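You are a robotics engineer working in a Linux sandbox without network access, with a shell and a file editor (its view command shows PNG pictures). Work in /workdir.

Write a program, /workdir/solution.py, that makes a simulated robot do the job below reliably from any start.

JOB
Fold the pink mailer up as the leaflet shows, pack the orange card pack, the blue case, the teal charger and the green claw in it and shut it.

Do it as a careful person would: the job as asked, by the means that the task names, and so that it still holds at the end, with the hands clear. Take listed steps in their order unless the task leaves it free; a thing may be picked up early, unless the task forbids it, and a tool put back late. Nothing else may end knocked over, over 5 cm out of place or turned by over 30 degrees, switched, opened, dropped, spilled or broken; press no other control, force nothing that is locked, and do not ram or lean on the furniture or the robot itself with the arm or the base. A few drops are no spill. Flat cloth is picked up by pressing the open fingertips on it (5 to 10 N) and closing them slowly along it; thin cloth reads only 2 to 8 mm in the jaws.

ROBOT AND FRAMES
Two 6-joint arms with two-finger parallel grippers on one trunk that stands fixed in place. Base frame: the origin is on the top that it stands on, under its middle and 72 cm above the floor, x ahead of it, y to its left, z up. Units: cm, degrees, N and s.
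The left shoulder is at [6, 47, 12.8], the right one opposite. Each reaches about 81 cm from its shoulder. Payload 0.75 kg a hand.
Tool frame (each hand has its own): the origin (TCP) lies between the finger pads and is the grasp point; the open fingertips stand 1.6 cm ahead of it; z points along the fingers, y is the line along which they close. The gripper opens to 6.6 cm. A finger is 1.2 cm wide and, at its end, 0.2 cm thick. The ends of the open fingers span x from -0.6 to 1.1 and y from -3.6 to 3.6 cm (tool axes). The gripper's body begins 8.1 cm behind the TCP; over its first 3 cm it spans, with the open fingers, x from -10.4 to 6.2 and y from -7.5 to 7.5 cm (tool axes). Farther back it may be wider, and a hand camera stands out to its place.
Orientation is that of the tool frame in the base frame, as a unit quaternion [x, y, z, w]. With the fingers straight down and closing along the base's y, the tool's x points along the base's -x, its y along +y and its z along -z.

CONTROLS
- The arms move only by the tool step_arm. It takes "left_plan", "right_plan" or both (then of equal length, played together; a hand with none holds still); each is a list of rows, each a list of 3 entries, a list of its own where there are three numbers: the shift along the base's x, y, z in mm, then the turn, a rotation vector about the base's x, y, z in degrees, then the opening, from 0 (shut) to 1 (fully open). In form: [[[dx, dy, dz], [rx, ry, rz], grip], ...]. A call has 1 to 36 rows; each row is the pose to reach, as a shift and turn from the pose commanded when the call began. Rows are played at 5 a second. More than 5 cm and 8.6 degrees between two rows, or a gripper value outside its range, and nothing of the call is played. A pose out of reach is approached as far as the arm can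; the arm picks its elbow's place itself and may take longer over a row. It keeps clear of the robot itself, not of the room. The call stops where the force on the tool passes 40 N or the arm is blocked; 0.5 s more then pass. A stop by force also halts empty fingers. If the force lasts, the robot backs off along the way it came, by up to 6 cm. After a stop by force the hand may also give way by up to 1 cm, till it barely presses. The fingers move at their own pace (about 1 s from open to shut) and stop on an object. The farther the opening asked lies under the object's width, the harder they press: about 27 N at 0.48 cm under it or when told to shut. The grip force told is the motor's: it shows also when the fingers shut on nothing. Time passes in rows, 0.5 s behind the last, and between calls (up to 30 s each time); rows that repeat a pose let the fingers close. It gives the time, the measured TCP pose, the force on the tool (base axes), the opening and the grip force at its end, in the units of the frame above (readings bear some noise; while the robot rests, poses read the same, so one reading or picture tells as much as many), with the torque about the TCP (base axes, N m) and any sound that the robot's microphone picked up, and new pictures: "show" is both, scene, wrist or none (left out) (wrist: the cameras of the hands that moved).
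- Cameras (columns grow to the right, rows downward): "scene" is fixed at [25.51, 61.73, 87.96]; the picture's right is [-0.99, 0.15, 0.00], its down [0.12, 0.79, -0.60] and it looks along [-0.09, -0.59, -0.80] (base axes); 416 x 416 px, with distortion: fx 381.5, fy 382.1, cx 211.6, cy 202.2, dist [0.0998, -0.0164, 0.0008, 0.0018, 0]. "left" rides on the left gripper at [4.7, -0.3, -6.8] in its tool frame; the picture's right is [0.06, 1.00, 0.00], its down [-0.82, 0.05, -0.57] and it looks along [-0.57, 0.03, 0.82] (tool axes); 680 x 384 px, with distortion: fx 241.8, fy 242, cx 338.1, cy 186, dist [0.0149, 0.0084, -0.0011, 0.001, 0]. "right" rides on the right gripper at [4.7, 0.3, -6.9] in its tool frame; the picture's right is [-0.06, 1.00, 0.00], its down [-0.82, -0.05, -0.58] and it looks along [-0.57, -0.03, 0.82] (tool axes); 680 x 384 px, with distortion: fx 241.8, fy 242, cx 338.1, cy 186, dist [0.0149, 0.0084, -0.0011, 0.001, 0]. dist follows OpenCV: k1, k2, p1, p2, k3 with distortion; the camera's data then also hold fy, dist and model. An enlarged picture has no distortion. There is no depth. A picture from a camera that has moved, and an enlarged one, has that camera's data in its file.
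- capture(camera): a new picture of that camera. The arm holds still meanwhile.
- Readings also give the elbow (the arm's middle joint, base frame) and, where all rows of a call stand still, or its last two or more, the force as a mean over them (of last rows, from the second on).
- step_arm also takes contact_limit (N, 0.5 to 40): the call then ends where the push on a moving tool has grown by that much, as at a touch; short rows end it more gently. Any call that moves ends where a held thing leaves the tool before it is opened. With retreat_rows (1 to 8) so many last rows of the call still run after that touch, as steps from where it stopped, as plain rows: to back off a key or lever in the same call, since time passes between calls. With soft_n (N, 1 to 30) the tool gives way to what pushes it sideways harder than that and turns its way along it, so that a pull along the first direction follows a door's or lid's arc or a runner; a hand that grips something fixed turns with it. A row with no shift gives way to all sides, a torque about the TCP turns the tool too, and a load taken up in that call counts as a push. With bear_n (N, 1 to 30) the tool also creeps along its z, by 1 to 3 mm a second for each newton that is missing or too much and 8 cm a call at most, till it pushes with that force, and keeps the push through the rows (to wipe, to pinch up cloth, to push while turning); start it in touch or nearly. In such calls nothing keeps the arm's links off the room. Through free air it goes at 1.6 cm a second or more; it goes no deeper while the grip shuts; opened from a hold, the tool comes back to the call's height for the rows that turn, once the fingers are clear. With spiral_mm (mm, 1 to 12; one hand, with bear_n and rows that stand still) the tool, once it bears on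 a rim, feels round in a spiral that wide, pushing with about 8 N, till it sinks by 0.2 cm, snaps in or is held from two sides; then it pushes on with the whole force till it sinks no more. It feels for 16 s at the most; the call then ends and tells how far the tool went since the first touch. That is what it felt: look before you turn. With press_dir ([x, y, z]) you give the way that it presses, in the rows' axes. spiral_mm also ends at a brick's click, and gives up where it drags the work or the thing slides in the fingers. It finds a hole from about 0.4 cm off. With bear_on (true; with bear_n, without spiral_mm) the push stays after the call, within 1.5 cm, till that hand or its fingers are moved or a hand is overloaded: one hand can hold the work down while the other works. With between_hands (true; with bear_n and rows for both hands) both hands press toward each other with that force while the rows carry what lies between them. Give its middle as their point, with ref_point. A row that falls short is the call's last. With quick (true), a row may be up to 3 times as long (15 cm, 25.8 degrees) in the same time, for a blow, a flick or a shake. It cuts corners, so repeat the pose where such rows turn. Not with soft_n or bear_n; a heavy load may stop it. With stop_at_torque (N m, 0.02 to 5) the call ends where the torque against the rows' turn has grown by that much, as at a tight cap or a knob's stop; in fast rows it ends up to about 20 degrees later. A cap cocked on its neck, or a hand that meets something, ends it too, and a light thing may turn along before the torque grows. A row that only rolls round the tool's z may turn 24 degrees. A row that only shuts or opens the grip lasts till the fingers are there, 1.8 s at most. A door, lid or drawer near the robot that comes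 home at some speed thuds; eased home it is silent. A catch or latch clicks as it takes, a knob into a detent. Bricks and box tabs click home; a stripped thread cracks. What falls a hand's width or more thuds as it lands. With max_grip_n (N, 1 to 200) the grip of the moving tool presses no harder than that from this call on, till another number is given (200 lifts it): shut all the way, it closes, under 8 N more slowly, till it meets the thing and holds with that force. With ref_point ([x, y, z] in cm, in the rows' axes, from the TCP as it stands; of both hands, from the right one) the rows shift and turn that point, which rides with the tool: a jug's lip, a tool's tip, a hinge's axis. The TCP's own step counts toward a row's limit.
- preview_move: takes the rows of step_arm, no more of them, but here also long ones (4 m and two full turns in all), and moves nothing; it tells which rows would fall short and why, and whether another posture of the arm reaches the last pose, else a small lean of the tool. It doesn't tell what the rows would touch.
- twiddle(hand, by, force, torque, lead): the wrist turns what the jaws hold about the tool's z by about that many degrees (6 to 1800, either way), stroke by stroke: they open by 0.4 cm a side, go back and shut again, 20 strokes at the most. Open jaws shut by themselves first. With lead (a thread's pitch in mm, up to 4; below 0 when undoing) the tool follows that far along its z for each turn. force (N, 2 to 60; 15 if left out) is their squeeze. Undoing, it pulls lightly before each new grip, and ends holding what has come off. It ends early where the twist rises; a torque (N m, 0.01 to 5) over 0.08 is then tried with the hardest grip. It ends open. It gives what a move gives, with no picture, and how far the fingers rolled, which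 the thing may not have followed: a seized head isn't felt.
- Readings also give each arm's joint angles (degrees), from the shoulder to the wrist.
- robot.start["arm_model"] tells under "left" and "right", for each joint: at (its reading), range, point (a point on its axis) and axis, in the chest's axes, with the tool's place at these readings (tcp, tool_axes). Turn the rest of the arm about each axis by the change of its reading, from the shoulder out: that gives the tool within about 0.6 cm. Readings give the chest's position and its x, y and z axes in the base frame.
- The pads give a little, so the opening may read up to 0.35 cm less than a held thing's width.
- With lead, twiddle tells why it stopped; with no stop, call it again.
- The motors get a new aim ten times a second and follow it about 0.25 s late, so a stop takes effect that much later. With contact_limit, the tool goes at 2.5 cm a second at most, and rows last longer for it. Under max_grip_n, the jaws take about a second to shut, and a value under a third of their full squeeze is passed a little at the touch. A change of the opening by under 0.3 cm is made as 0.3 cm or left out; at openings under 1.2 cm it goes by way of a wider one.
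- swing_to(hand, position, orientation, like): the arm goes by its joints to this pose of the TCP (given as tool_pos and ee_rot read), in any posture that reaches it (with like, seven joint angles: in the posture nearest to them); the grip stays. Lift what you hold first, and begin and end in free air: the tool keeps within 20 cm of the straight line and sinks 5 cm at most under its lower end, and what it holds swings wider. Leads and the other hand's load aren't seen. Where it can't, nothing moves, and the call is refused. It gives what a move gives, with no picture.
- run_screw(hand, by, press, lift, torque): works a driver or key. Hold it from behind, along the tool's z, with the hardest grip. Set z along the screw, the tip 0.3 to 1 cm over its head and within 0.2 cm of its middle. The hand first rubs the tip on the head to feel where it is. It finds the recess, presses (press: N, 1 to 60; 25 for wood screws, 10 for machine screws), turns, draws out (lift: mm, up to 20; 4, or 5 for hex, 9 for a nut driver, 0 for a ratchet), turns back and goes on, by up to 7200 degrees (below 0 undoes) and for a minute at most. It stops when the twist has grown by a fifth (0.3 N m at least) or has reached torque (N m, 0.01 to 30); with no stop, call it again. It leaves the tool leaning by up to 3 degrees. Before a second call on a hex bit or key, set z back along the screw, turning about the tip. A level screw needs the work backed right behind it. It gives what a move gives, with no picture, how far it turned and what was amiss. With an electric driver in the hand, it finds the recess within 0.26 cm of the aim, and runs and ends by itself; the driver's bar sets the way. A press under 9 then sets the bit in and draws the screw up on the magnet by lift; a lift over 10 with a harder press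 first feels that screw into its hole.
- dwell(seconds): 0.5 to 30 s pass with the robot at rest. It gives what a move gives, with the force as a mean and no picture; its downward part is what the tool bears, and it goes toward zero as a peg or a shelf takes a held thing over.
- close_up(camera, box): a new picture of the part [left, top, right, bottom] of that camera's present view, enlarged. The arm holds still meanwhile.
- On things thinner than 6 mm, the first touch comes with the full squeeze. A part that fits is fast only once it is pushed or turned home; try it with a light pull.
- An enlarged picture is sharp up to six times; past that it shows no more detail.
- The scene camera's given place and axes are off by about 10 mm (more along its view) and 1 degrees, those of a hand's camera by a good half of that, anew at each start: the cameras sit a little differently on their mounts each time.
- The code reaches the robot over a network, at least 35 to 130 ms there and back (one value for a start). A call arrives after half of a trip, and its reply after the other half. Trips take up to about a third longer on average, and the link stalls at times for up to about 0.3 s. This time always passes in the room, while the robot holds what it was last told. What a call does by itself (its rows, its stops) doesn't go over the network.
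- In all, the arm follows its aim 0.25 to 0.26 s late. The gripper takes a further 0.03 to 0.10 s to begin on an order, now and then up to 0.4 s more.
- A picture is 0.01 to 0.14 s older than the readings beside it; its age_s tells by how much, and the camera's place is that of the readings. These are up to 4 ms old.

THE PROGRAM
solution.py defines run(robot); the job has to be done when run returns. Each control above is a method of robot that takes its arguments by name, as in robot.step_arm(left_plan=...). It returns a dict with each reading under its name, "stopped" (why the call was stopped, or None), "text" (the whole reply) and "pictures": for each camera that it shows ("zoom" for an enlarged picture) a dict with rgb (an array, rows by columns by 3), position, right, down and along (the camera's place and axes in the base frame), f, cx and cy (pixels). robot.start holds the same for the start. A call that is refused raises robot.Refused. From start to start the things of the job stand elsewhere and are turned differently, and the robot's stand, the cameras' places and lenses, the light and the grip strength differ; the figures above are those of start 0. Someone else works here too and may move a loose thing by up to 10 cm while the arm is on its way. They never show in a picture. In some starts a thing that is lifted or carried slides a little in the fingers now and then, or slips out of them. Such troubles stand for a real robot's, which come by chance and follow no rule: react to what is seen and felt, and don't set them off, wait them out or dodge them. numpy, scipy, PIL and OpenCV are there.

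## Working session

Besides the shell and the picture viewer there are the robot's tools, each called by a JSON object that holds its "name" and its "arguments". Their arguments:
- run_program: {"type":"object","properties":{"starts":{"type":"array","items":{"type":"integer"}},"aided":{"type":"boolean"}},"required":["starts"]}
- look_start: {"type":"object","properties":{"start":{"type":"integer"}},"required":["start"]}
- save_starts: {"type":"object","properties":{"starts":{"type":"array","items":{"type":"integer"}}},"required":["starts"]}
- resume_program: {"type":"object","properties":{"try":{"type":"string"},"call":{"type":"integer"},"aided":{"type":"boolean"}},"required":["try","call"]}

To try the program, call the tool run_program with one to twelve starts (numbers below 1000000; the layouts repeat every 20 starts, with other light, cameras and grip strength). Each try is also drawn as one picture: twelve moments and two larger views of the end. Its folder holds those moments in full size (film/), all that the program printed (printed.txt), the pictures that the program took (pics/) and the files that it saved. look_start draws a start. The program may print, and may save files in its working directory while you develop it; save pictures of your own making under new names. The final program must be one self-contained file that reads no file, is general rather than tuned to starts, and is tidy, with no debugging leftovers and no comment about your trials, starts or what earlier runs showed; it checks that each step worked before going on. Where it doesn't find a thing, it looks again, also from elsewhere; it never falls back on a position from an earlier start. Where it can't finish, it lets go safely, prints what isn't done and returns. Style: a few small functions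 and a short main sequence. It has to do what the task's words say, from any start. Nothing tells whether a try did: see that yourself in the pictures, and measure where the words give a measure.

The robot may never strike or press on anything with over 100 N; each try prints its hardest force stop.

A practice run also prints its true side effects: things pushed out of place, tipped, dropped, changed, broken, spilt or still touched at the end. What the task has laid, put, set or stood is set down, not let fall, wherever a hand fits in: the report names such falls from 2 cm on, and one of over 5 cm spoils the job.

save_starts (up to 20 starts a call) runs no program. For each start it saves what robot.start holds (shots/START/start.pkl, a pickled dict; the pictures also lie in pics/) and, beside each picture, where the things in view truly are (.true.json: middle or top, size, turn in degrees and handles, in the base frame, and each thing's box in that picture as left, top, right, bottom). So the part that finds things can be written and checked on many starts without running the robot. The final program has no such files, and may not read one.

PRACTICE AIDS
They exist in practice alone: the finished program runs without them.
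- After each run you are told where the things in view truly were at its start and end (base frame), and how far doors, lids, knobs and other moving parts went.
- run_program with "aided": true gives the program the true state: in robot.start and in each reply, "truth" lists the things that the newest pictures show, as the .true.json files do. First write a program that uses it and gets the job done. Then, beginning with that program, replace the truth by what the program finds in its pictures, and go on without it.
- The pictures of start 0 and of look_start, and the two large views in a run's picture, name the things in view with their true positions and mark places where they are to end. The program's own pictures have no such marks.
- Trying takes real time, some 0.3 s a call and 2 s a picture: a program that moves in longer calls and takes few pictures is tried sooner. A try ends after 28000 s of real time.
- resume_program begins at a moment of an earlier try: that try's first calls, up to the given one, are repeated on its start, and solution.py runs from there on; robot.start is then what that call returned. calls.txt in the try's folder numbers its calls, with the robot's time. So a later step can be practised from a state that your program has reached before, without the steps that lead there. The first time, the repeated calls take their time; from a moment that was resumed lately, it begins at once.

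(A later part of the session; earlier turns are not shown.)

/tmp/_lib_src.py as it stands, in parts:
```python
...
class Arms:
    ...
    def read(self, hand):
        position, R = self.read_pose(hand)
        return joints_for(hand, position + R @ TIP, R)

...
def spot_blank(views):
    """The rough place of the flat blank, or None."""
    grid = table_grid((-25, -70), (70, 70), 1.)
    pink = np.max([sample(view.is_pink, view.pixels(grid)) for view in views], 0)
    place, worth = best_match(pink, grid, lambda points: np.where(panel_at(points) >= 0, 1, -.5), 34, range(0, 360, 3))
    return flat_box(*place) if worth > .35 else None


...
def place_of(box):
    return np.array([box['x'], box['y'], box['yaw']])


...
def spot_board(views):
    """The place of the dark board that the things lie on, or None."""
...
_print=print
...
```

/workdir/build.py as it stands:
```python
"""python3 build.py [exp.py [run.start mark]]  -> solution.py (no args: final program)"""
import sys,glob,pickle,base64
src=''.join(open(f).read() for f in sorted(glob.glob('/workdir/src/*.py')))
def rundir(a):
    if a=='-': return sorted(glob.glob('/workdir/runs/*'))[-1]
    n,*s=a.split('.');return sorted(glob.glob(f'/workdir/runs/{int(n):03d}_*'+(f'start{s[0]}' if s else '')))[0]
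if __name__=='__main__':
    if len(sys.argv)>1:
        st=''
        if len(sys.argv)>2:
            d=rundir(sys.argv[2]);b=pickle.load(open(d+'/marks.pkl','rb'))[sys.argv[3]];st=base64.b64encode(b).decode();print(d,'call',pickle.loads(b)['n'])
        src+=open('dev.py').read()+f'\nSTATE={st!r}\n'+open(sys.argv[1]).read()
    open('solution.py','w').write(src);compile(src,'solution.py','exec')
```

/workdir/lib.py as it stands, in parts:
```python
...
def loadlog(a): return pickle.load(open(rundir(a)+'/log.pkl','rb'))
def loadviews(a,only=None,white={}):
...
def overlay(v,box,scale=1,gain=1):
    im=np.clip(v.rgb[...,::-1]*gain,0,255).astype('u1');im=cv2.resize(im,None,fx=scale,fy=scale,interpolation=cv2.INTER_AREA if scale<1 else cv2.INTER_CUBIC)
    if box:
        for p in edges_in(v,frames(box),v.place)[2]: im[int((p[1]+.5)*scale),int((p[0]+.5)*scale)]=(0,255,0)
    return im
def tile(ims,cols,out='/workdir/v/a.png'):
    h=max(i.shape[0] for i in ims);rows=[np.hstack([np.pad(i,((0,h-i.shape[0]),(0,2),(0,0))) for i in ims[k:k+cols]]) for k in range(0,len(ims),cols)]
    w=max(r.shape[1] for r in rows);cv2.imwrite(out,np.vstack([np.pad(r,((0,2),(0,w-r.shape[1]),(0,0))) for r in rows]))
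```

```bash
cd /workdir; cat fk_all.txt; for s in 81 87 86; do echo == $s; python3 no.py 46.$s | tail -42; done
```

```text
0 (19 -2 53) fr:[25 -6 53]~-0.8r0.1 fr:r0.2 be+:l0.1 be+:[25 -10 33]l0.0 be-:[23 -12 33]r0.1 be-:<no place on the table >[25 -12 -47]l0.0 ba:l0.1 fe+:[27 -2 -47]r0.0 fe-:[25 -6 -127]l0.0 laso: o-:l0.0l0.1l0.4[21 -18 -127]l0.0 laso: o+:[25 -12 -67]r0.0[17 -2 53]l0.3 ocpr:[17 2 103]l0.0 bcl:l0.0 mra:l0.0 tce:l0.0 mra:l0.0 gcr:l0.0 w-:[27 8 113]r0.3 w+:[17 -8 53]l0.3 tu:[27 -2 53]r0.3 li:r0.0 | 521 calls 1487 s, cpu 201
1 (22 -15 46) fr:r0.2 fr:r0.3 be+:l0.2 be+:[22 -21 66]l0.0 be-:[22 -21 16]r0.1 be-:r0.0 ba:[14 -11 -114]r0.2 fe-:l0.4 fe+:[30 -14 -232][31 -13 -237]l0.0 laso: o-:r0.2[29 -9 -247]r0.3 laso: o+:[19 -15 -277]l0.0[13 -9 -287]l0.3 ocpr:[19 1 -237]l0.0 bcl:l0.0 mra:l0.0 tce:l0.1{r 39 14 tilt40}l0.0 mra:l0.0 gcr:[17 -1 -257]l0.0{r 41 12 tilt40}l0.0 w+:[25 -7 -297]l0.3 w-:[21 7 -237]r0.4 tu:[33 -13 -307]r0.2 li:r0.0 | 467 calls 1372 s, cpu 185
2 (19 -8 117) fr:[21 -10 147]~-2.1l0.1 fr:l0.2 be-:r0.1 be-:[21 -8 147]r0.0 be+:[23 0 197]r0.1 be+:r0.0 ba:[21 -4 227]r0.1 fe-:[21 -8 237]l0.0 fe+:[25 -18 97]l0.0 laso: o-:r0.2[21 -12 227]l0.1l0.4[21 -4 257]l0.0 laso: o+:[23 -8 297]r0.0[15 -6 417]l0.4 ocpr:[21 2 477]l0.0 bcl:l0.0 mra:l0.0 tce:l0.0 mra:l0.0 gcr:l0.0 w+:[21 -8 417]l0.3 w-:[17 -2 597][17 -2 597]l0.6 tu:[15 -16 677][15 -17 672]r0.6 li:r0.3 | 525 calls 1541 s, cpu 196
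4 (17 -26 48) fr:[17 -22 78]r0.2 fr:r0.6 be+:[17 -22 68]l0.0 be+:l0.0 be-:[23 -8 128]r0.1 be-:r0.0 ba:[11 -14 238][11 -15 238]r1.2 fe-:[9 -13 228]l0.0 fe+:[25 -15 478][23 -15 473][23 -15 473]l0.0 laso: o+:[27 -13 483]l0.7[25 -13 473]l1.5 laso: o-:r0.0[21 -11 473]r0.3 ocpr:[17 1 473]l0.0 bcl:l0.0 mra:l0.0 tce:l0.0{r 36 10 tilt32}l0.0 mra:l0.0 gcr:l0.0{r 38 8 tilt32}l0.0 w+:[21 -11 423]l0.3 w-:[17 5 493]r0.7 tu:[29 -17 403]r0.2 li:r0.0 | 504 calls 1569 s, cpu 227
6 (20 -19 7) fr:[20 -17 37]r0.1 fr:r0.2 be+:[20 -19 47]l0.0 be+:[22 -23 47]l0.0 be-:[22 -21 17]r0.1 be-:r0.0 ba:[14 -11 -113]r0.1 fe-:l0.3 fe+:[26 -15 -243][26 -16 -243]l0.0 laso: o-:r0.3[28 -8 -243]r0.2 laso: o+:[18 -18 -283]l0.0[14 -10 -283]l0.4 ocpr:[20 0 -233]l0.0 bcl:l0.0 mra:l0.0 tce:[18 -2 -253]l0.0{r 39 14 tilt40}l0.0 mra:l0.0 gcr:l0.0{r 41 12 tilt40}l0.0 w+:[18 -10 -303]l0.4 w-:[18 6 -233]r0.4 tu:[30 -12 -313]r0.2 li:r0.0 | 488 calls 1435 s, cpu 292
7 (24 -21 74) fr:r0.4 fr:r0.2 be+:l0.1 be+:l0.0 be-:[26 -3 134]r0.0 be-:r0.0 ba:[14 -11 244]r1.0 fe-:l0.2 fe+:[28 -15 119]l0.0 laso: o-:r0.3[28 -9 119]r0.4 laso: o+:[18 -17 79]l0.0[14 -11 79]l0.4 ocpr:[20 1 119]l0.0 bcl:l0.0 mra:l0.0 tce:[18 1 99]l0.0{r 39 13 tilt40}l0.0 mra:l0.0 gcr:l0.0{r 41 11 tilt40}l0.0 w+:[18 -11 59]l0.4 w-:[18 7 129]r0.4 tu:[30 -11 49]r0.2 li:r0.0 | 449 calls 1324 s, cpu 250
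8 (23 -2 111) fr:[25 -2 131]~-0.3l0.1 fr:l0.2 be-:r0.0 be-:r0.0 be+:[29 -6 71]l0.0 be+:[29 -12 71]l0.0 ba:[25 -8 -39]l0.1 fe+:[27 -8 -39]r0.1 fe-:[25 -6 -129]l0.0 laso: o-:l0.0l0.1l0.4[21 -18 -129]l0.0 laso: o+:[27 -10 -69]r0.0[15 -6 61]l0.2 ocpr:[17 2 101]l0.0 bcl:l0.0 mra:l0.0 tce:l0.0 mra:l0.0 gcr:l0.0 w+:[21 -10 61]l0.3 w-:[23 8 121]r0.3 tu:[29 4 121]l0.2 li:l0.0 | 509 calls 1452 s, cpu 243
9 (14 -24 58) fr:[16 -22 78]r0.2 fr:r0.7 be+:[18 -24 68]l0.1 be+:l0.1 be-:[24 -12 128]r0.1 be-:r0.0 ba:[12 -16 238][12 -16 238]r1.4 fe-:l0.3 fe+:[28 -14 128]~0.3l0.0 laso: o-:r0.1[26 -12 118]r1.3 laso: o+:[14 -20 78]l0.0[10 -12 68]l0.5 ocpr:[18 2 128]l0.0 bcl:l0.0 mra:l0.0 tce:[16 -2 108]l0.0{r 36 10 tilt32}l0.0 mra:l0.0 gcr:l0.0{r 38 8 tilt32}l0.0 w+:[18 -10 58]l0.4 w-:[18 4 128]r0.9 tu:[30 -18 38]r0.2 li:r0.0 | 477 calls 1432 s, cpu 223
10 (20 -2 107) fr:[26 -2 127]~-2.4l0.1 fr:l0.2 be-:r0.0 be-:r0.0 be+:[28 -8 77]l0.0 be+:l0.0 ba:[24 -10 -53]l0.1 fe+:[26 -6 -43]r0.0 fe-:[26 -6 -123]l0.0 laso: o-:l0.0l0.1l0.4[22 -18 -123]l0.0 laso: o+:[24 -10 -63]r0.0[24 -2 67]l0.3 ocpr:[24 6 97]l0.0 bcl:[24 2 97]l0.0 mra:l0.0 tce:l0.0 mra:l0.0 gcr:l0.0 w-:[18 8 127]r0.3 w+:[18 -10 57]l0.3 tu:[28 -0 57]r0.2 li:r0.2 | 509 calls 1446 s, cpu 262
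11 (22 -18 71) fr:r0.2 fr:r0.2 be+:l0.1 be+:l0.0 be-:[26 -4 131]r0.0 be-:r0.0 ba:[14 -12 251]r0.7 fe-:l0.0 fe+:[30 -14 121]l0.0 laso: o-:r0.3[28 -10 111]r0.2 laso: o+:[20 -18 81]l0.0[16 -10 81]l0.4 ocpr:[16 8 81]l0.0 bcl:l0.0 mra:l0.0 tce:l0.0{r 40 13 tilt40}l0.0 mra:l0.0 gcr:l0.0{r 42 11 tilt40}l0.0 w+:[18 -12 61]l0.3 w-:[16 6 131]r0.3 tu:[32 -14 51]r0.2 li:r0.0 | 456 calls 1387 s, cpu 232
12 (28 -4 85) fr:[26 -6 55]r0.1 fr:r0.2 be+:l0.1 be+:[28 -20 55]l0.0 be-:[28 -18 15]r0.1 be-:[28 -20 15]r0.0 ba:[26 -10 -45]l0.1 fe+:r0.2 fe-:[24 -8 -125]l0.0 laso: o-:l0.0l0.1l0.4[20 -18 -125]l0.1 laso: o+:[26 -12 -65]r0.0[20 -2 55]l0.3 ocpr:[16 2 105]l0.0 bcl:l0.0 mra:l0.0 tce:l0.0 mra:l0.0 gcr:l0.0 w+:[22 -12 65]l0.3 w-:[26 8 115]r0.3 tu:[30 0 115]l0.2 li:l0.1 | 512 calls 1475 s, cpu 300
13 (24 -19 50) fr:[22 -19 50]r0.2 fr:r0.2 be+:l0.0 be+:[22 -23 50]l0.0 be-:[20 -19 20]r0.1 be-:r0.0 ba:[14 -11 -110]r0.1 fe-:[12 -11 -130]l0.0 fe+:[32 -13 -230]l0.0 laso: o-:r0.2[28 -11 -250]r0.4 laso: o+:[20 -19 -280]l0.0[14 -11 -280]l0.5 ocpr:[20 1 -230]l0.0 bcl:l0.0 mra:l0.0 tce:[18 -1 -260]l0.0{r 39 14 tilt40}l0.0 mra:l0.0 gcr:l0.0{r 41 12 tilt40}l0.0 w+:[18 -11 -300]l0.4 w-:[18 7 -230]r0.5 tu:[32 -13 -310]r0.2 li:r0.0 | 488 calls 1444 s, cpu 290
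15 (24 -5 83) fr:[25 -9 43]r0.1 fr:r0.2 be+:l0.1 be+:l0.3 be-:r0.4 be-:[27 -21 13]r0.0 ba:[25 -9 -47]l0.1 fe+:r0.5 fe-:[25 -7 -127]l0.0 laso: o-:l0.0l0.1l0.4[21 -19 -127]l0.0 laso: o+:[27 -11 -67]r0.0[19 -1 53]l0.3 ocpr:[23 5 93]l0.0 bcl:[23 1 93]l0.0 mra:l0.0 tce:l0.0 mra:l0.0 gcr:l0.0 w-:[21 7 123]r0.4 w+:[25 -9 63]l0.4 tu:[29 -1 63]r0.2 li:r0.1 | 503 calls 1435 s, cpu 260
16 (15 -21 37) fr:[17 -21 77]r0.2 fr:r0.6 be+:[17 -23 67]l0.1 be+:l0.0 be-:[25 -11 127]r0.1 be-:r0.0 ba:[13 -15 247][13 -17 252]r1.5 fe-:[9 -13 232]l0.1 fe+:[23 -15 472][23 -15 472][23 -15 472]l0.0 laso: o-:r0.1[25 -13 472]r1.0 laso: o+:[15 -19 442]l0.0[13 -13 442]l0.8 ocpr:[19 1 492]l0.0 bcl:l0.0 mra:l0.0 tce:[17 -1 472]l0.0{r 36 10 tilt32}l0.0 mra:l0.0 gcr:l0.1{r 38 8 tilt32}l0.0 w+:[21 -11 422]l0.3 w-:[17 5 492]r0.6 tu:[29 -17 402]r0.2 li:r0.0 | 512 calls 1568 s, cpu 236
17 (19 -20 31) fr:r0.5 fr:[21 -18 31]r0.2 be-:r0.4 be-:r0.2 be+:[21 -20 41]l0.0 be+:[23 -22 51]l0.0 ba:[15 -12 -109][15 -13 -114]r0.2 fe-:l0.4 fe+:[29 -15 -234][29 -15 -234]l0.0 laso: o-:r0.2[29 -9 -244]r0.2 laso: o+:[19 -19 -284]l0.0[13 -11 -294]l0.3 ocpr:[21 1 -234]l0.0 bcl:l0.0 mra:l0.0 tce:[19 -1 -254]l0.0{r 39 14 tilt40}l0.0 mra:l0.0 gcr:l0.0{r 41 12 tilt40}l0.0 w+:[19 -9 -304]l0.4 w-:[19 7 -234]r0.3 tu:[31 -13 -314]r0.2 li:r0.0 | 486 calls 1421 s, cpu 317
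18 (24 -20 20) fr:r0.4 fr:r0.3 be-:r0.2 be-:r0.1 be+:[22 -20 50]l0.0 be+:[22 -22 50]l0.0 ba:[14 -12 -110][14 -13 -115]r0.3 fe-:l0.4 fe+:[32 -13 -235][32 -13 -235]l0.0 laso: o-:r0.2[26 -11 -245]r0.6 laso: o+:[26 -23 -275]l0.0[12 -11 -285]l0.5 ocpr:[18 1 -245]l0.0 bcl:l0.0 mra:l0.0 tce:[16 -1 -265]l0.0{r 37 15 tilt40}l0.0 mra:l0.0 gcr:l0.0 w+:[18 -9 -305]l0.3 w-:[18 7 -235]r0.5 tu:[32 -13 -315]r0.2 li:r0.1 | 469 calls 1383 s, cpu 303
== 81
46.81  S64(22,-15,46) E0.1,0.0,-0
64 FRONT: P0.27r0,169 <70 stopped in row 23 (left hand): the force on > L81 fr=19
81 FRONT: P0.40r0,311 L103 fr=89 fe+=-23 fe-=-23
103 BACK EAR+: P0.29l4,109 L116 be+=23
116 BACK EAR+: S(21,-21,65)r#9 L127 P0.03l0,238 L149 be+=89
149 BACK EAR-: S(21,-21,13)r#11 L160(21,-21,15) P0.11r0,171 L175 be-=22
175 BACK EAR-: P0.03r0,239 L197 be-=91
197 BACK: S(13,-11,-115)r#28 L210(14,-12,-113) fe+=-20 P0.18r2,8 <216 stopped in row 23 (right hand): the force on> L227 P0.63r5,8 L249 ba=47
249 FRONT EAR-: P0.34l1,5 L271 fe-=89
271 FRONT EAR+: S(32,-13,-234)r#5 L283(14,-12,-132) S(32,-14,-232)r#21 L295 P0.04l0,3 L317 fe+=92
317 LOCKING A SIDE:
317 OUTER-: P0.23r1,15 L332 o-=17? S(27,-11,-251)r#9 L343 P0.43r0,5 L367 E-12.8,15.5,23 ba=91? o-=90? t-=90? i-=90? <367 the mailer cannot be made out> L380 E-12.8,15.5,23 <380 A side stays rolled, but its tabs were not h>
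380 LOCKING A SIDE:
380 OUTER+: S(22,-20,-280)r#9 <384 the fingers missed the card> L399(28,-12,-250) E-12.8,15.5,23 <399 the mailer cannot be made out> L412 E-12.8,15.5,23 <412 the mailer cannot be made out. Not done: fol>
== 87
46.87  <35 the right hand cannot get a view of the mail>
== 86
46.86  S65(20,-19,7) E0.4,0.0,-0
65 FRONT: S(20,-17,27)lr#9 L77(20,-17,24) P0.36r0,173 <84 stopped in row 12 (right hand): the force on> L95 P0.82r1,173 <101 stopped in row 14 (right hand): the force on> L112 P1.11r3,173 <118 stopped in row 14 (right hand): the force on> L130 S(20,-17,74)lr#11 <137 stopped in row 22 (right hand): the force on> L148(20,-19,45) P1.06r0,170 <154 stopped in row 14 (right hand): the force on> L165 P1.50r4,201 L179 fr=20?
179 FRONT: P0.21r0,311 L201 fr=88 fe+=-16 fe-=-17
201 BACK EAR+: P0.10l4,109 L214 be+=23
214 BACK EAR+: S(21,-20,64)r#9 L225 P0.03l0,238 L247 be+=89
247 BACK EAR-: S(20,-20,13)r#11 L258 P0.11r0,171 L273 be-=23
273 BACK EAR-: P0.29r7,239 L296 be-=90
296 BACK: S(14,-10,-117)r#26 L309(14,-14,-110) fe+=-13(-7) P0.34r5,8 L331 ba=43?
331 FRONT EAR-: S(12,-11,-130)r#9 L343 P0.09l0,4 L365 fe-=91
365 FRONT EAR+: S(26,-15,-239)r#23 <368 a pose is out of reach> L378(12,-11,-129) S(32,-13,-239)r#23 <381 a pose is out of reach> L391(12,-11,-129) S(24,-17,-259)r#27 <394 a pose is out of reach> L405(12,-11,-129) S(26,-15,-239)r#23 <408 a pose is out of reach> L418(12,-11,-129) S(24,-17,-259)r#27 <421 a pose is out of reach> L431(12,-11,-129) S(32,-13,-239)r#23 <434 a pose is out of reach> L444(12,-11,-129) S(32,-13,-239)r#23 <447 a pose is out of reach> L457(12,-11,-129) S(26,-15,-239)r#23 <460 a pose is out of reach> L470(12,-11,-129) <470 folding the front ear+ did not work. Not don>
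```

```bash
cd /workdir && cat runs/046_start87/notes.txt; cat runs/046_start87/calls.txt | head -50; cat dbg.py; cat lib.py; cat sh.py; cat cl.sh
```

```text
35 !! Stopped: the right hand cannot get a view of the mailer. Not done: fold the mailer, pack the orange card pack, pack the blue case, pack the teal charger, pack the green claw, shut the mailer.
1 0.8 s swing_to
2 1.6 s swing_to
3 4.4 s step_arm
4 7.8 s step_arm
5 7.8 s capture
6 8.4 s close_up
7 12.8 s step_arm
8 13.9 s dwell
9 13.9 s capture
10 16.1 s step_arm
11 17.1 s dwell
12 17.1 s capture
13 19.3 s step_arm
14 20.4 s dwell
15 20.4 s capture
16 22.4 s step_arm
17 23.5 s dwell
18 23.5 s capture
19 28.1 s step_arm
20 29.2 s dwell
21 29.2 s capture
22 31.0 s step_arm
23 32.0 s dwell
24 32.1 s capture
25 33.9 s step_arm
26 34.9 s dwell
27 35.0 s capture
28 40.0 s step_arm
29 41.0 s dwell
30 41.1 s capture
31 43.3 s step_arm
32 44.3 s dwell
33 44.6 s capture
34 52.4 s step_arm
35 53.8 s step_arm
36 54.8 s step_arm
37 55.8 s step_arm
38 56.8 s step_arm
39 57.7 s step_arm
exec(open('/workdir/fake.py').read().split("if __name__")[0])
def restore(st,n):
    marks=pickle.load(open(f'/workdir/sim/f{st}/marks.pkl','rb'));k=max((int(k) for k in marks if int(k)<=n));s=pickle.loads(marks[str(k)])
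    spy=Spy(Fake(st),s['n']);spy.state=s;spy.notes=[];spy.op='';globals()['SPY']=spy
    return Cell(spy)
def why(cell,way):
    holds=[bearing_down(hold, 5) for hold in holding_front(cell.box, (-3, 3), cell.box['front'] + 3)]
    _print(way[:6].round(1))
    for hand in HANDS:
        R = turn(way[:, 2:] * Z)
        tips = np.array([R @ hold[-1].tip for hold in holds]) + way * [1, 1, 0]
        q = joints_for(hand, tips, np.array([R @ hold[-1].R for hold in holds]))
        balls = arm_balls(hand, q, 0)
        local = np.concatenate([(balls[..., :3] - way[:, None] * [1, 1, 0]) @ R, balls[..., 3:]], -1)[:, :, 8:]
        a=leeway(q)[:,:3].min(1);b=distance(balls, cell.furniture).min(-1)[:,:3].min(1);c=distance(local, raised(shaped(cell.box))).min(-1)[:,:3].min(1)
        _print(hand,tips[0,0],'\n',a.round(),'\n',b.round(1),'\n',c.round(1))
def map_of(cell,extra=(),out='/workdir/v/a.png'):
    im=np.full((500,700,3),255,'u1');P=lambda p:(int(350-p[1]*5),int(370-p[0]*5))
    g=table_grid((-26,-70),(74,70),.4)
    for p in g[abs(cell.inland(g))<.2]: cv2.circle(im,P(p),0,(0,0,0))
    for b in np.vstack([cell.furniture[cell.furniture[:,2]<9],*BASES.values()]): cv2.circle(im,P(b),int(b[3]*5),(120,120,120),1)
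    for bx,c in zip([cell.box,*extra],[(200,0,200),(0,160,0),(200,0,0),(0,0,200)]):
        for b in box_balls(bx): cv2.circle(im,P(b),1+int(b[2]>1),c,-1)
    cv2.imwrite(out,im)
def explain(cell,work):
    global arms_room
    old=arms_room;seen=[]
    def spy(cell,place,worker,*a):
        r=list(old(cell,place,worker,*a));seen.append((min(r),worker[0],place.round(),np.round(r,1)));return r
    arms_room=spy
    try: p=choose(cell,work,.4);_print('plan',p.cost,p.way[-1])
    except Failed as f: _print(f)
    arms_room=old;_print(len(seen))
    for s in sorted(seen,key=lambda s:-s[0])[:6]: _print(*s[1:])
def real(r,n):
    marks=pickle.load(open(rundir(r)+'/marks.pkl','rb'));s=pickle.loads(marks[str(max(int(k) for k in marks if int(k)<=n))])
    spy=Spy(Fake(int(r.split('.')[1])),s['n']);spy.state=s;spy.notes=[];spy.op='';globals()['SPY']=spy
    return Cell(spy)
def qs(cell,hand,path,place): return np.degrees([joints_for(hand,*at_place(place,p)[:2]) for p in path])
def breakdown(cell,work,n=8):
    """best candidates by region, with what blocks them"""
    global arms_room
    old=arms_room;seen={}
    def spy(cell,place,worker,path,hold,card):
        key=worker,round(place[2]/40)
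        if key not in seen and len(seen)<n:
            r=list(old(cell,place,worker,path,hold,card));seen[key]=1;o=''
            for h,p in (worker,path),(OTHER[worker],ends(hold)):
                if p: q=qs(cell,h,p,place);k=awkwardness(np.radians(q)).argmax();o+=' %s %.1f %s'%(h[0],strain(cell,h,p,place[None])[0],q[k].round().astype(int))
            _print(place.round(),'p',[i for i,q in enumerate(work.paths) if q is path],o,np.round(r,1))
        return old(cell,place,worker,path,hold,card)
    arms_room=spy
    try:
        p=choose(cell,work,.4);_print('plan %.2f'%p.cost,p.way[-1]);seen.clear();list(spy(cell,p.way[-1],*p[2:],raised(shaped(cell.box))))
    except Failed as f: _print(f)
    arms_room=old
"""offline access to the program's functions and to runs"""
import build,glob,json
_src=build.src+open('/workdir/dev.py').read();open('/tmp/_lib_src.py','w').write(_src)
exec(compile(_src,'/tmp/_lib_src.py','exec'))
from build import rundir
def loadlog(a): return pickle.load(open(rundir(a)+'/log.pkl','rb'))
def loadviews(a,only=None,white={}):
    d=rundir(a);arms=Arms.__new__(Arms);out=[]
    L=loadlog(a);files=sorted((f for f in glob.glob(d+'/pics/*.png') if '/000_' not in f),key=lambda f:int(f.split('/')[-1].split('_')[0]));k=len(files)-sum(len(e['pictures']) for e in L[1:]);truth={}
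    for e in L:
        if 'left_tool_pos' in e: arms.reading=e
        for t in e.get('truth',[]): truth[t['name']]=t
        if e['call']=='start': continue
        for c,p in e['pictures'].items():
            f=files[k];k+=1;assert f.endswith(c+'.png'),(f,c)
            if only is not None and e['n'] not in only: continue
            v=View(dict(p,rgb=cv2.imread(f)[...,::-1]),'scene' if c=='zoom' else c,arms,white.get(c,1));v.e=e;v.file=f;v.truth=dict(truth);v.reading=arms.reading
            v.place=v.true_place(e['mounts'][v.camera],e['offset'].get(v.camera));out.append(v)
    return out
def overlay(v,box,scale=1,gain=1):
    im=np.clip(v.rgb[...,::-1]*gain,0,255).astype('u1');im=cv2.resize(im,None,fx=scale,fy=scale,interpolation=cv2.INTER_AREA if scale<1 else cv2.INTER_CUBIC)
    if box:
        for p in edges_in(v,frames(box),v.place)[2]: im[int((p[1]+.5)*scale),int((p[0]+.5)*scale)]=(0,255,0)
    return im
def tile(ims,cols,out='/workdir/v/a.png'):
    h=max(i.shape[0] for i in ims);rows=[np.hstack([np.pad(i,((0,h-i.shape[0]),(0,2),(0,0))) for i in ims[k:k+cols]]) for k in range(0,len(ims),cols)]
    w=max(r.shape[1] for r in rows);cv2.imwrite(out,np.vstack([np.pad(r,((0,2),(0,w-r.shape[1]),(0,0))) for r in rows]))
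"""python3 sh.py run what [from [to]]: l,r hands (true tip in box frame), t truth"""
exec(open('/workdir/lib.py').read())
def f(v,n=1): return ' '.join(f'%.{n}f'%x for x in v)
what=sys.argv[2];lo=int(sys.argv[3]) if len(sys.argv)>3 else 0;hi=int(sys.argv[4]) if len(sys.argv)>4 else 9999;truth={}
for e in (loadlog(sys.argv[1]) if sys.argv[1]!='s' else pickle.load(open('/workdir/sim/log.pkl','rb'))):
    now={t['name']:t for t in e.get('truth',[])};truth.update(now)
    if 'left_tool_pos' not in e or 'aim' not in e or not lo<=e['n']<=hi or (not e['tag'] and not e['stopped'] and 'a' not in what): continue
    b=true_box(truth,e['box']) if 'pink mailer' in truth and 'e' not in what else e['box'];Rb=turn(b['yaw']*Z);c=np.array([b['x'],b['y'],0]);o=''
    A=Arms.__new__(Arms);A.reading=e;A.offset=e['offset']
    for h in HANDS:
        if h[0] in what:
            p=A.pose(h);a=tip_of(h,e['aim'][h][0])[0]
            o+=f"|{h[0]} {f((p.tip-c)@Rb,2 if '2' in what else 1)} e {f((p.tip-a)@Rb,2 if '2' in what else 1)} F {f(np.array(e[h+'_wrist_force'])@Rb,0)} g{p.gap:.1f}"
    if 't' in what:
        o+=' '+' '.join(f"{short(k)}{b[k]:.0f}" for k,v in TRUE.items() if 'pink mailer '+v in now and abs(b[k])>1.5)+f" M{f([b['x'],b['y']])} {b['yaw']:.0f}"+(f" tilt{truth['pink mailer']['tilt']}" if truth['pink mailer']['tilt'] else '')
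    snd=[l for l in e.get('text','').split('\n') if 'click' in l or 'sound' in l or 'thud' in l]
    print(e['n'],e['tag'],(e['stopped'] or '')[:70],o,*snd)
#!/bin/bash
sed 's/ fe+[89][0-9]//; s/ be+[89][0-9]//; s/ fe-[89][0-9]//; s/ be-[89][0-9]//; s/ [oti][+-]\(89\|90\|91\)//g; s/ fr\(8[6-9]\|9[01]\)//' | cut -c1-${1:-220}
```

```bash
cd /workdir && cat src/c_see.py
```

```text
# ---------------------------------------------------------------- seeing

class View:
    """A picture and its camera. A hand's camera also has the arm's read angles and its place in the tool frame."""

    def __init__(self, picture, camera, arms, white=1):
        self.rgb, self.camera = np.float32(picture['rgb']), camera
        self.focal = np.array([picture['f'], picture.get('fy', picture['f'])])
        self.centre = np.array([picture['cx'], picture['cy']])
        self.dist = np.array(picture.get('dist', np.zeros(5)), float)
        axes = Rotation.from_matrix(np.transpose([picture['right'], picture['down'], picture['along']])).as_matrix()
        self.told = self.place = np.array(picture['position'], float), axes
        if camera in HANDS:
            position, R = arms.read_pose(camera)
            self.q, self.gap = arms.read(camera), arms.reading[camera + '_finger_gap']
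            self.told = (self.place[0] - position) @ R, R.T @ axes
        smooth = cv2.GaussianBlur(self.rgb, (0, 0), 1)
        red, green, blue = cv2.split(smooth)
        self.hsv = cv2.split(cv2.cvtColor(np.float32(smooth / white), cv2.COLOR_RGB2HSV))
        self.pink = red - green + np.minimum(blue - green, 0)
        self.slope = np.dstack(np.gradient(self.pink)[::-1])
        self.is_pink = cv2.blur(self.pink, (3, 3)) > .16 * cv2.blur(red, (3, 3)) + 2
        self.is_bare = np.float32((self.pink < .06 * red) & (green > .6 * np.percentile(green, 80)))        # light, so no arm hides it
        self.contrast = np.median(self.pink[self.is_pink]) if self.is_pink.any() else 40

    def true_place(self, mount, offset=None):
        """The camera's place, given the error of its mount (shift and turn) and its arm's joint offsets."""
        position, axes = self.told[0] + mount[:3], turn(mount[3:]) @ self.told[1]
        if self.camera not in HANDS:
            return position, axes
        points, _, R = chain(self.camera, self.q + offset)
        return points[5] + R @ position, R @ axes

    def pixels(self, points, place=None):
        position, axes = place or self.place
        local = (points - position) @ axes
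        x, y = np.moveaxis(local[..., :2] / np.maximum(local[..., 2:], 1e-3), -1, 0)
        k1, k2, p1, p2, k3 = self.dist
        r = np.minimum(x * x + y * y, 4)
        scale = 1 + r * (k1 + r * (k2 + r * k3)) + 2 * np.clip(p1 * y + p2 * x, -.1, .1)
        return np.stack([x * scale + p2 * r, y * scale + p1 * r], -1) * self.focal + self.centre

    def scale(self, point):
        """Pixels per cm at a point."""
        return self.focal[0] / max((point - self.place[0]) @ self.place[1][:, 2], .4 * np.linalg.norm(point - self.place[0]))

    def shows(self, pixels):
        return ((pixels > 2) & (pixels < np.array(self.pink.shape[::-1]) - 3)).all(-1)


def sample(image, pixels):
    return cv2.remap(np.float32(image), np.float32(np.clip(pixels, -9, 9999)), None, cv2.INTER_LINEAR)


def table_grid(low, high, step, height=0.):
    x, y = np.meshgrid(np.arange(low[0], high[0], step), np.arange(low[1], high[1], step))
    return np.dstack([x, y, 0 * x + height])


def best_match(score, grid, shape, size, yaws):
    """Place (x, y, yaw) and worth of the best match on a map of the table; shape weighs points in its own frame."""
    step = grid[0, 1, 0] - grid[0, 0, 0]
    half = int(size / step)
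    patch = table_grid([-half] * 2, [half + 1] * 2, 1) * step
    padded, found = np.float32(np.pad(score, half)), []
    for yaw in yaws:
        weights = np.float32(shape(patch @ turn(yaw * Z)))
        _, worth, _, (column, row) = cv2.minMaxLoc(cv2.matchTemplate(padded, weights, cv2.TM_CCORR))
        found.append((worth / weights[weights > 0].sum(), *grid[row, column, :2], yaw))
    return max(found)[1:], max(found)[0]


def spot_blank(views):
    """The rough place of the flat blank, or None."""
    grid = table_grid((-25, -70), (70, 70), 1.)
    pink = np.max([sample(view.is_pink, view.pixels(grid)) for view in views], 0)
    place, worth = best_match(pink, grid, lambda points: np.where(panel_at(points) >= 0, 1, -.5), 34, range(0, 360, 3))
    return flat_box(*place) if worth > .35 else None


def hidden(frame, points, eye):
    """Which points have a panel between them and the eye."""
    R, shift = frame
    start = np.einsum('pji,pnj->pni', R, points - shift[:, None])
    way = unit(np.einsum('pji,pj->pi', R, eye - shift)[:, None] - start)
    reach = (CARD / 2 - start[..., 2]) / (way[..., 2] + 1e-9)
    hit = panel_at(start + way * reach[..., None]) == np.arange(len(R))[:, None]
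    return (hit & (reach > .1) & (reach < np.linalg.norm(points - eye, axis=1))).any(0)


def edges_in(view, frame, place, which=slice(None)):
    """The edges that the view should show: points of the blank, their panels, pixels and outward normals.
    A crease shows where the panel beyond it is turned out of sight."""
    edge, outward, panels, beyond = EDGE[which], EDGE_NORMAL[which], EDGE_PANEL[which], EDGE_BEYOND[which]
    facing = (unit(place[0] - placed(frame, edge, panels)) * frame[0][panels, :, 2]).sum(1)
    flat = edge + CARD / 2 * (np.sign(facing)[:, None] * Z + (beyond >= 0)[:, None] * .6 * outward)
    points = placed(frame, flat, panels)
    pixels = view.pixels(points, place)
    ahead = view.pixels(placed(frame, flat + .05 * np.cross(Z, outward), panels), place) - pixels
    normals = unit(ahead[:, ::-1] * [-1, 1]) * np.sign(facing)[:, None]
    turned = ((view.pixels(placed(frame, edge + 3 * outward, beyond), place) - pixels) * normals).sum(1) < 0
    seen = view.shows(pixels) & (abs(facing) > .1) & ((beyond < 0) | turned)
    seen[seen] = ~hidden(frame, points[seen], place[0])
    return flat[seen], panels[seen], pixels[seen], normals[seen]


def edge_strength(view, pixels, normals, shifts):
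    """How steeply the pink falls off along each normal, at these shifts; about 1 at a clean edge."""
    slope = sample(view.slope, pixels[:, None] + normals[:, None] * shifts[:, None]) / (.27 * view.contrast)
    return -(slope * normals[:, None]).sum(-1) - abs((slope * (normals[:, ::-1] * [-1, 1])[:, None]).sum(-1))


def match_edges(view, frame, place, reach):
    """Like edges_in, but only edges that the picture shows within reach (pixels), at the pixels where it does."""
    flat, panels, pixels, normals = edges_in(view, frame, place)
    if len(flat):
        shifts = np.arange(-reach, reach + .1, .5)
        strength = edge_strength(view, pixels, normals, shifts)
        rows, best = np.arange(len(flat)), (strength * (1 - .3 * (shifts / reach) ** 2))[:, 1:-1].argmax(1) + 1
        before, peak, after = (strength[rows, best + i] for i in (-1, 0, 1))
        shift = shifts[best] + .5 * np.clip((after - before) / np.maximum(2 * (2 * peak - before - after), 1e-6), -1, 1)
        return tuple(a[peak > .3] for a in (flat, panels, pixels + normals * shift[:, None], normals))
    return flat, panels, pixels, normals


def misfit(view, frame, place, matches):
    flat, panels, pixels, normals = matches
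    return ((view.pixels(placed(frame, flat, panels), place) - pixels) * normals).sum(1)


def solve(errors, x, prior, scale):
    """Least squares that shrugs off errors far beyond scale and keeps x near 0 by prior; also the Hessian."""
    base = errors(x)
    J = np.transpose([(errors(x + 1e-3 * step) - base) / 1e-3 for step in np.eye(len(x))])
    new = x
    for _ in range(6):
        weighted = J.T / (1 + ((base + J @ (new - x)) / scale) ** 2)
        hessian = weighted @ J + np.diag((scale / prior) ** 2)
        new = np.linalg.solve(hessian, weighted @ (J @ x - base))
    return new, hessian


def locate_camera(view, box):
    """The camera's place as the blank shows it (in the blank's frame) and the weights of that fix, or None."""
    def place(x):
        return view.place[0] + x[:3], turn(x[3:]) @ view.place[1]

    frame, x = frames(box), np.zeros(6)
    for reach in 44, 36, 28, 20, 14, 10, 7, 5, 4, 3, 3:
        matches = match_edges(view, frame, place(x), reach)
        x, hessian = solve(lambda x: misfit(view, frame, place(x), matches), x, np.repeat([.8, 3], 3), reach / 6)
    good = (abs(misfit(view, frame, place(x), matches)) < .7).sum()
    if good < max(60, .3 * len(edges_in(view, frame, place(x))[0])):
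        return None
    (position, axes), R, shift = place(x), frame[0][0], frame[1][0]
    spread = np.linalg.inv(hessian) + np.diag(np.repeat([.03, .06], 3) ** 2)
    return (position - shift) @ R, R.T @ axes, np.linalg.cholesky(np.linalg.inv(spread)).T


def calibration_from(fixes, box):
    """The blank's place, the joints' offsets and the mounts' errors that explain the cameras' places best."""
    def unpack(x):
        return (flat_box(*(x[:3] + [box['x'], box['y'], box['yaw']])), dict(zip(HANDS, np.radians([x[3:9], x[9:15]]))),
                dict(zip((*HANDS, 'scene'), x[15:].reshape(3, 6))))

    def errors(x):
        blank, offsets, mounts = unpack(x)
        R, found = turn(blank['yaw'] * Z), []
        for view, (position, axes, weights) in fixes:
            place = view.true_place(mounts[view.camera], offsets.get(view.camera))
            found.append(weights @ np.r_[R @ position + [blank['x'], blank['y'], 0] - place[0], turn_of(R @ axes @ place[1].T)])
        return np.concatenate(found)

    prior = np.r_[9, 9, 9, [2, 1, 1, 4, 3, 4] * 2, [.6, .6, .6, .6, .6, .4] * 2, 1.5, 1.5, 1.5, 1, 1, 1]
    x = np.zeros(len(prior))
    for scale in 30, 10, 4, 2, 2:
        x, _ = solve(errors, x, prior * scale, scale)
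    return unpack(x)


def carried_by(*names):
    """For each panel, whether it turns with one of these creases."""
    def carried(name):
        return name in names or name is not None and carried(PANELS[name].parent)

    return np.array([carried(name) for name in PANELS])


def support(views, box, panels):
    """How well the views bear out these panels of the mailer: edges that show count for it, card that is missing against it."""
    frame, total = frames(box), 0
    faces = placed(frame, FACE, FACE_PANEL)[panels[FACE_PANEL]]
    for view in views:
        total -= 2 * sample(view.is_bare, view.pixels(faces)[None]).sum()
        _, _, pixels, normals = edges_in(view, frame, view.place, panels[EDGE_PANEL])
        if len(pixels):
            strength = edge_strength(view, pixels, normals, np.linspace(-.25, .25, 7) * view.scale(faces[0]))
            total += (np.clip(2 * strength.max(1), 0, 1) - .3).sum()
    return total


def refine(views, box, names, reaches):
    """Fit the mailer's place and these creases to edges within shrinking reaches. Each camera may be turned a little."""
    def unpack(x):
        state = {**box, **{key: box[key] + change for key, change in zip(keys, x)}}
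        return state, [(view.place[0], view.place[1] @ turn([*tilt, 0])) for view, tilt in zip(views, x[len(keys):].reshape(-1, 2))]

    def errors(x):
        state, places = unpack(x)
        frame = frames(state)
        return np.concatenate([misfit(view, frame, place, found) / scale for view, place, found, scale in zip(views, places, matches, scales)])

    keys, scales = ['x', 'y', 'yaw', *names], [view.scale([box['x'], box['y'], 3]) for view in views]
    prior = np.r_[3, 3, 9, [.7] * len(names), [.02] * 2 * len(views)]
    x = np.zeros(len(prior))
    for reach in reaches:
        state, places = unpack(x)
        matches = [match_edges(view, frames(state), place, max(2.5, reach * scale)) for view, place, scale in zip(views, places, scales)]
        x, _ = solve(errors, x, prior, reach / 5)
    return unpack(x)[0]


def rough_place(views, box):
    """The nearby place at which the mailer covers the most pink."""
    places = np.array(list(product(np.arange(-10.5, 11, 1.5), np.arange(-10.5, 11, 1.5), range(-36, 37, 6)))) + [box['x'], box['y'], box['yaw']]
    own = placed(frames(dict(box, x=0, y=0, yaw=0)), FACE, FACE_PANEL)[::3]
    points = own @ turn(places[:, 2:] * Z).swapaxes(1, 2) + places[:, None] * [1, 1, 0]
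    cover = sum(sample(1. * view.is_pink - view.is_bare, view.pixels(points)).sum(1) for view in views)
    return {**box, **dict(zip(('x', 'y', 'yaw'), places[cover.argmax()]))}


def scan(views, box, name, margin):
    """Try a crease (or all three of a side) at all angles; it keeps the expected one unless another is better by the margin."""
    panels, whole = carried_by(name), carried_by('floor')
    radius = ((EDGE - PANELS[name].crease) @ PANELS[name].outward)[panels[EDGE_PANEL]].max()
    states = [{**box, name: angle} for angle in np.arange(-100 if frame_of(box, PANELS[name].parent)[0][2, 2] < .5 else -20, 125, 25 / radius)]
    if name.startswith('outer'):
        states = [{**box, name: angle, 'top' + name[-1]: bend, 'inner' + name[-1]: bend} for angle in range(0, 91, 5) for bend in range(0, 91, 3)]
    states = sorted(states, key=lambda state: support(views, state, panels))[-12:]
    best = max(states, key=lambda state: support(views, state, whole))
    gain = support(views, best, whole) - support(views, box, whole)
    return best if gain > margin and support(views, best, panels) > margin - 15 else box


def see_mailer(views, box, moved, loose):
    """The mailer's state, given the expected one, the creases that have been worked and those that can move at all."""
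    guesses, back = [box], min(box['back'], HALF_UP)
    if back > 15 and 'outer+' in loose and 'outer-' in loose:      # nothing holds the back wall up, and the lid's weight can tip the mailer
        guesses += [guess for tipped in (0, back) if (guess := {**box, 'back': back, 'tipped': tipped}) != box]
    states = [refine(views, start, [], (2.5, 1.8, 1.2, .8, .5)) for guess in guesses for start in (guess, rough_place(views, guess))]
    box = max(states, key=lambda state: support(views, state, carried_by('floor')))
    for name in moved:
        box = scan(views, box, name, 8)
    for name in loose:
        if name not in moved and not name.startswith(('top', 'inner')) and support(views, box, carried_by(name)) < -10:
            box = scan(views, box, name, 30)
    return refine(views, box, loose + ['tipped'] * bool(box['tipped']), (1.2, .8, .6, .4, .4))
```

```bash
cd /workdir && cat > t16.py <<'E'
exec(open('/workdir/lib.py').read())
V=loadviews('46.87');L=loadlog('46.87')
_print(place_of(L[-1]['box']))
v=V[0];_print(spot_board([v]),place_of(spot_blank([v])))
tile([overlay(v,L[-1]['box'],1.5)],1)
E
python3 t16.py
```

```text
[ 23. -20.  75.]
(np.float64(45.0), np.float64(-29.0), 44) [ 23. -20.  75.]
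```

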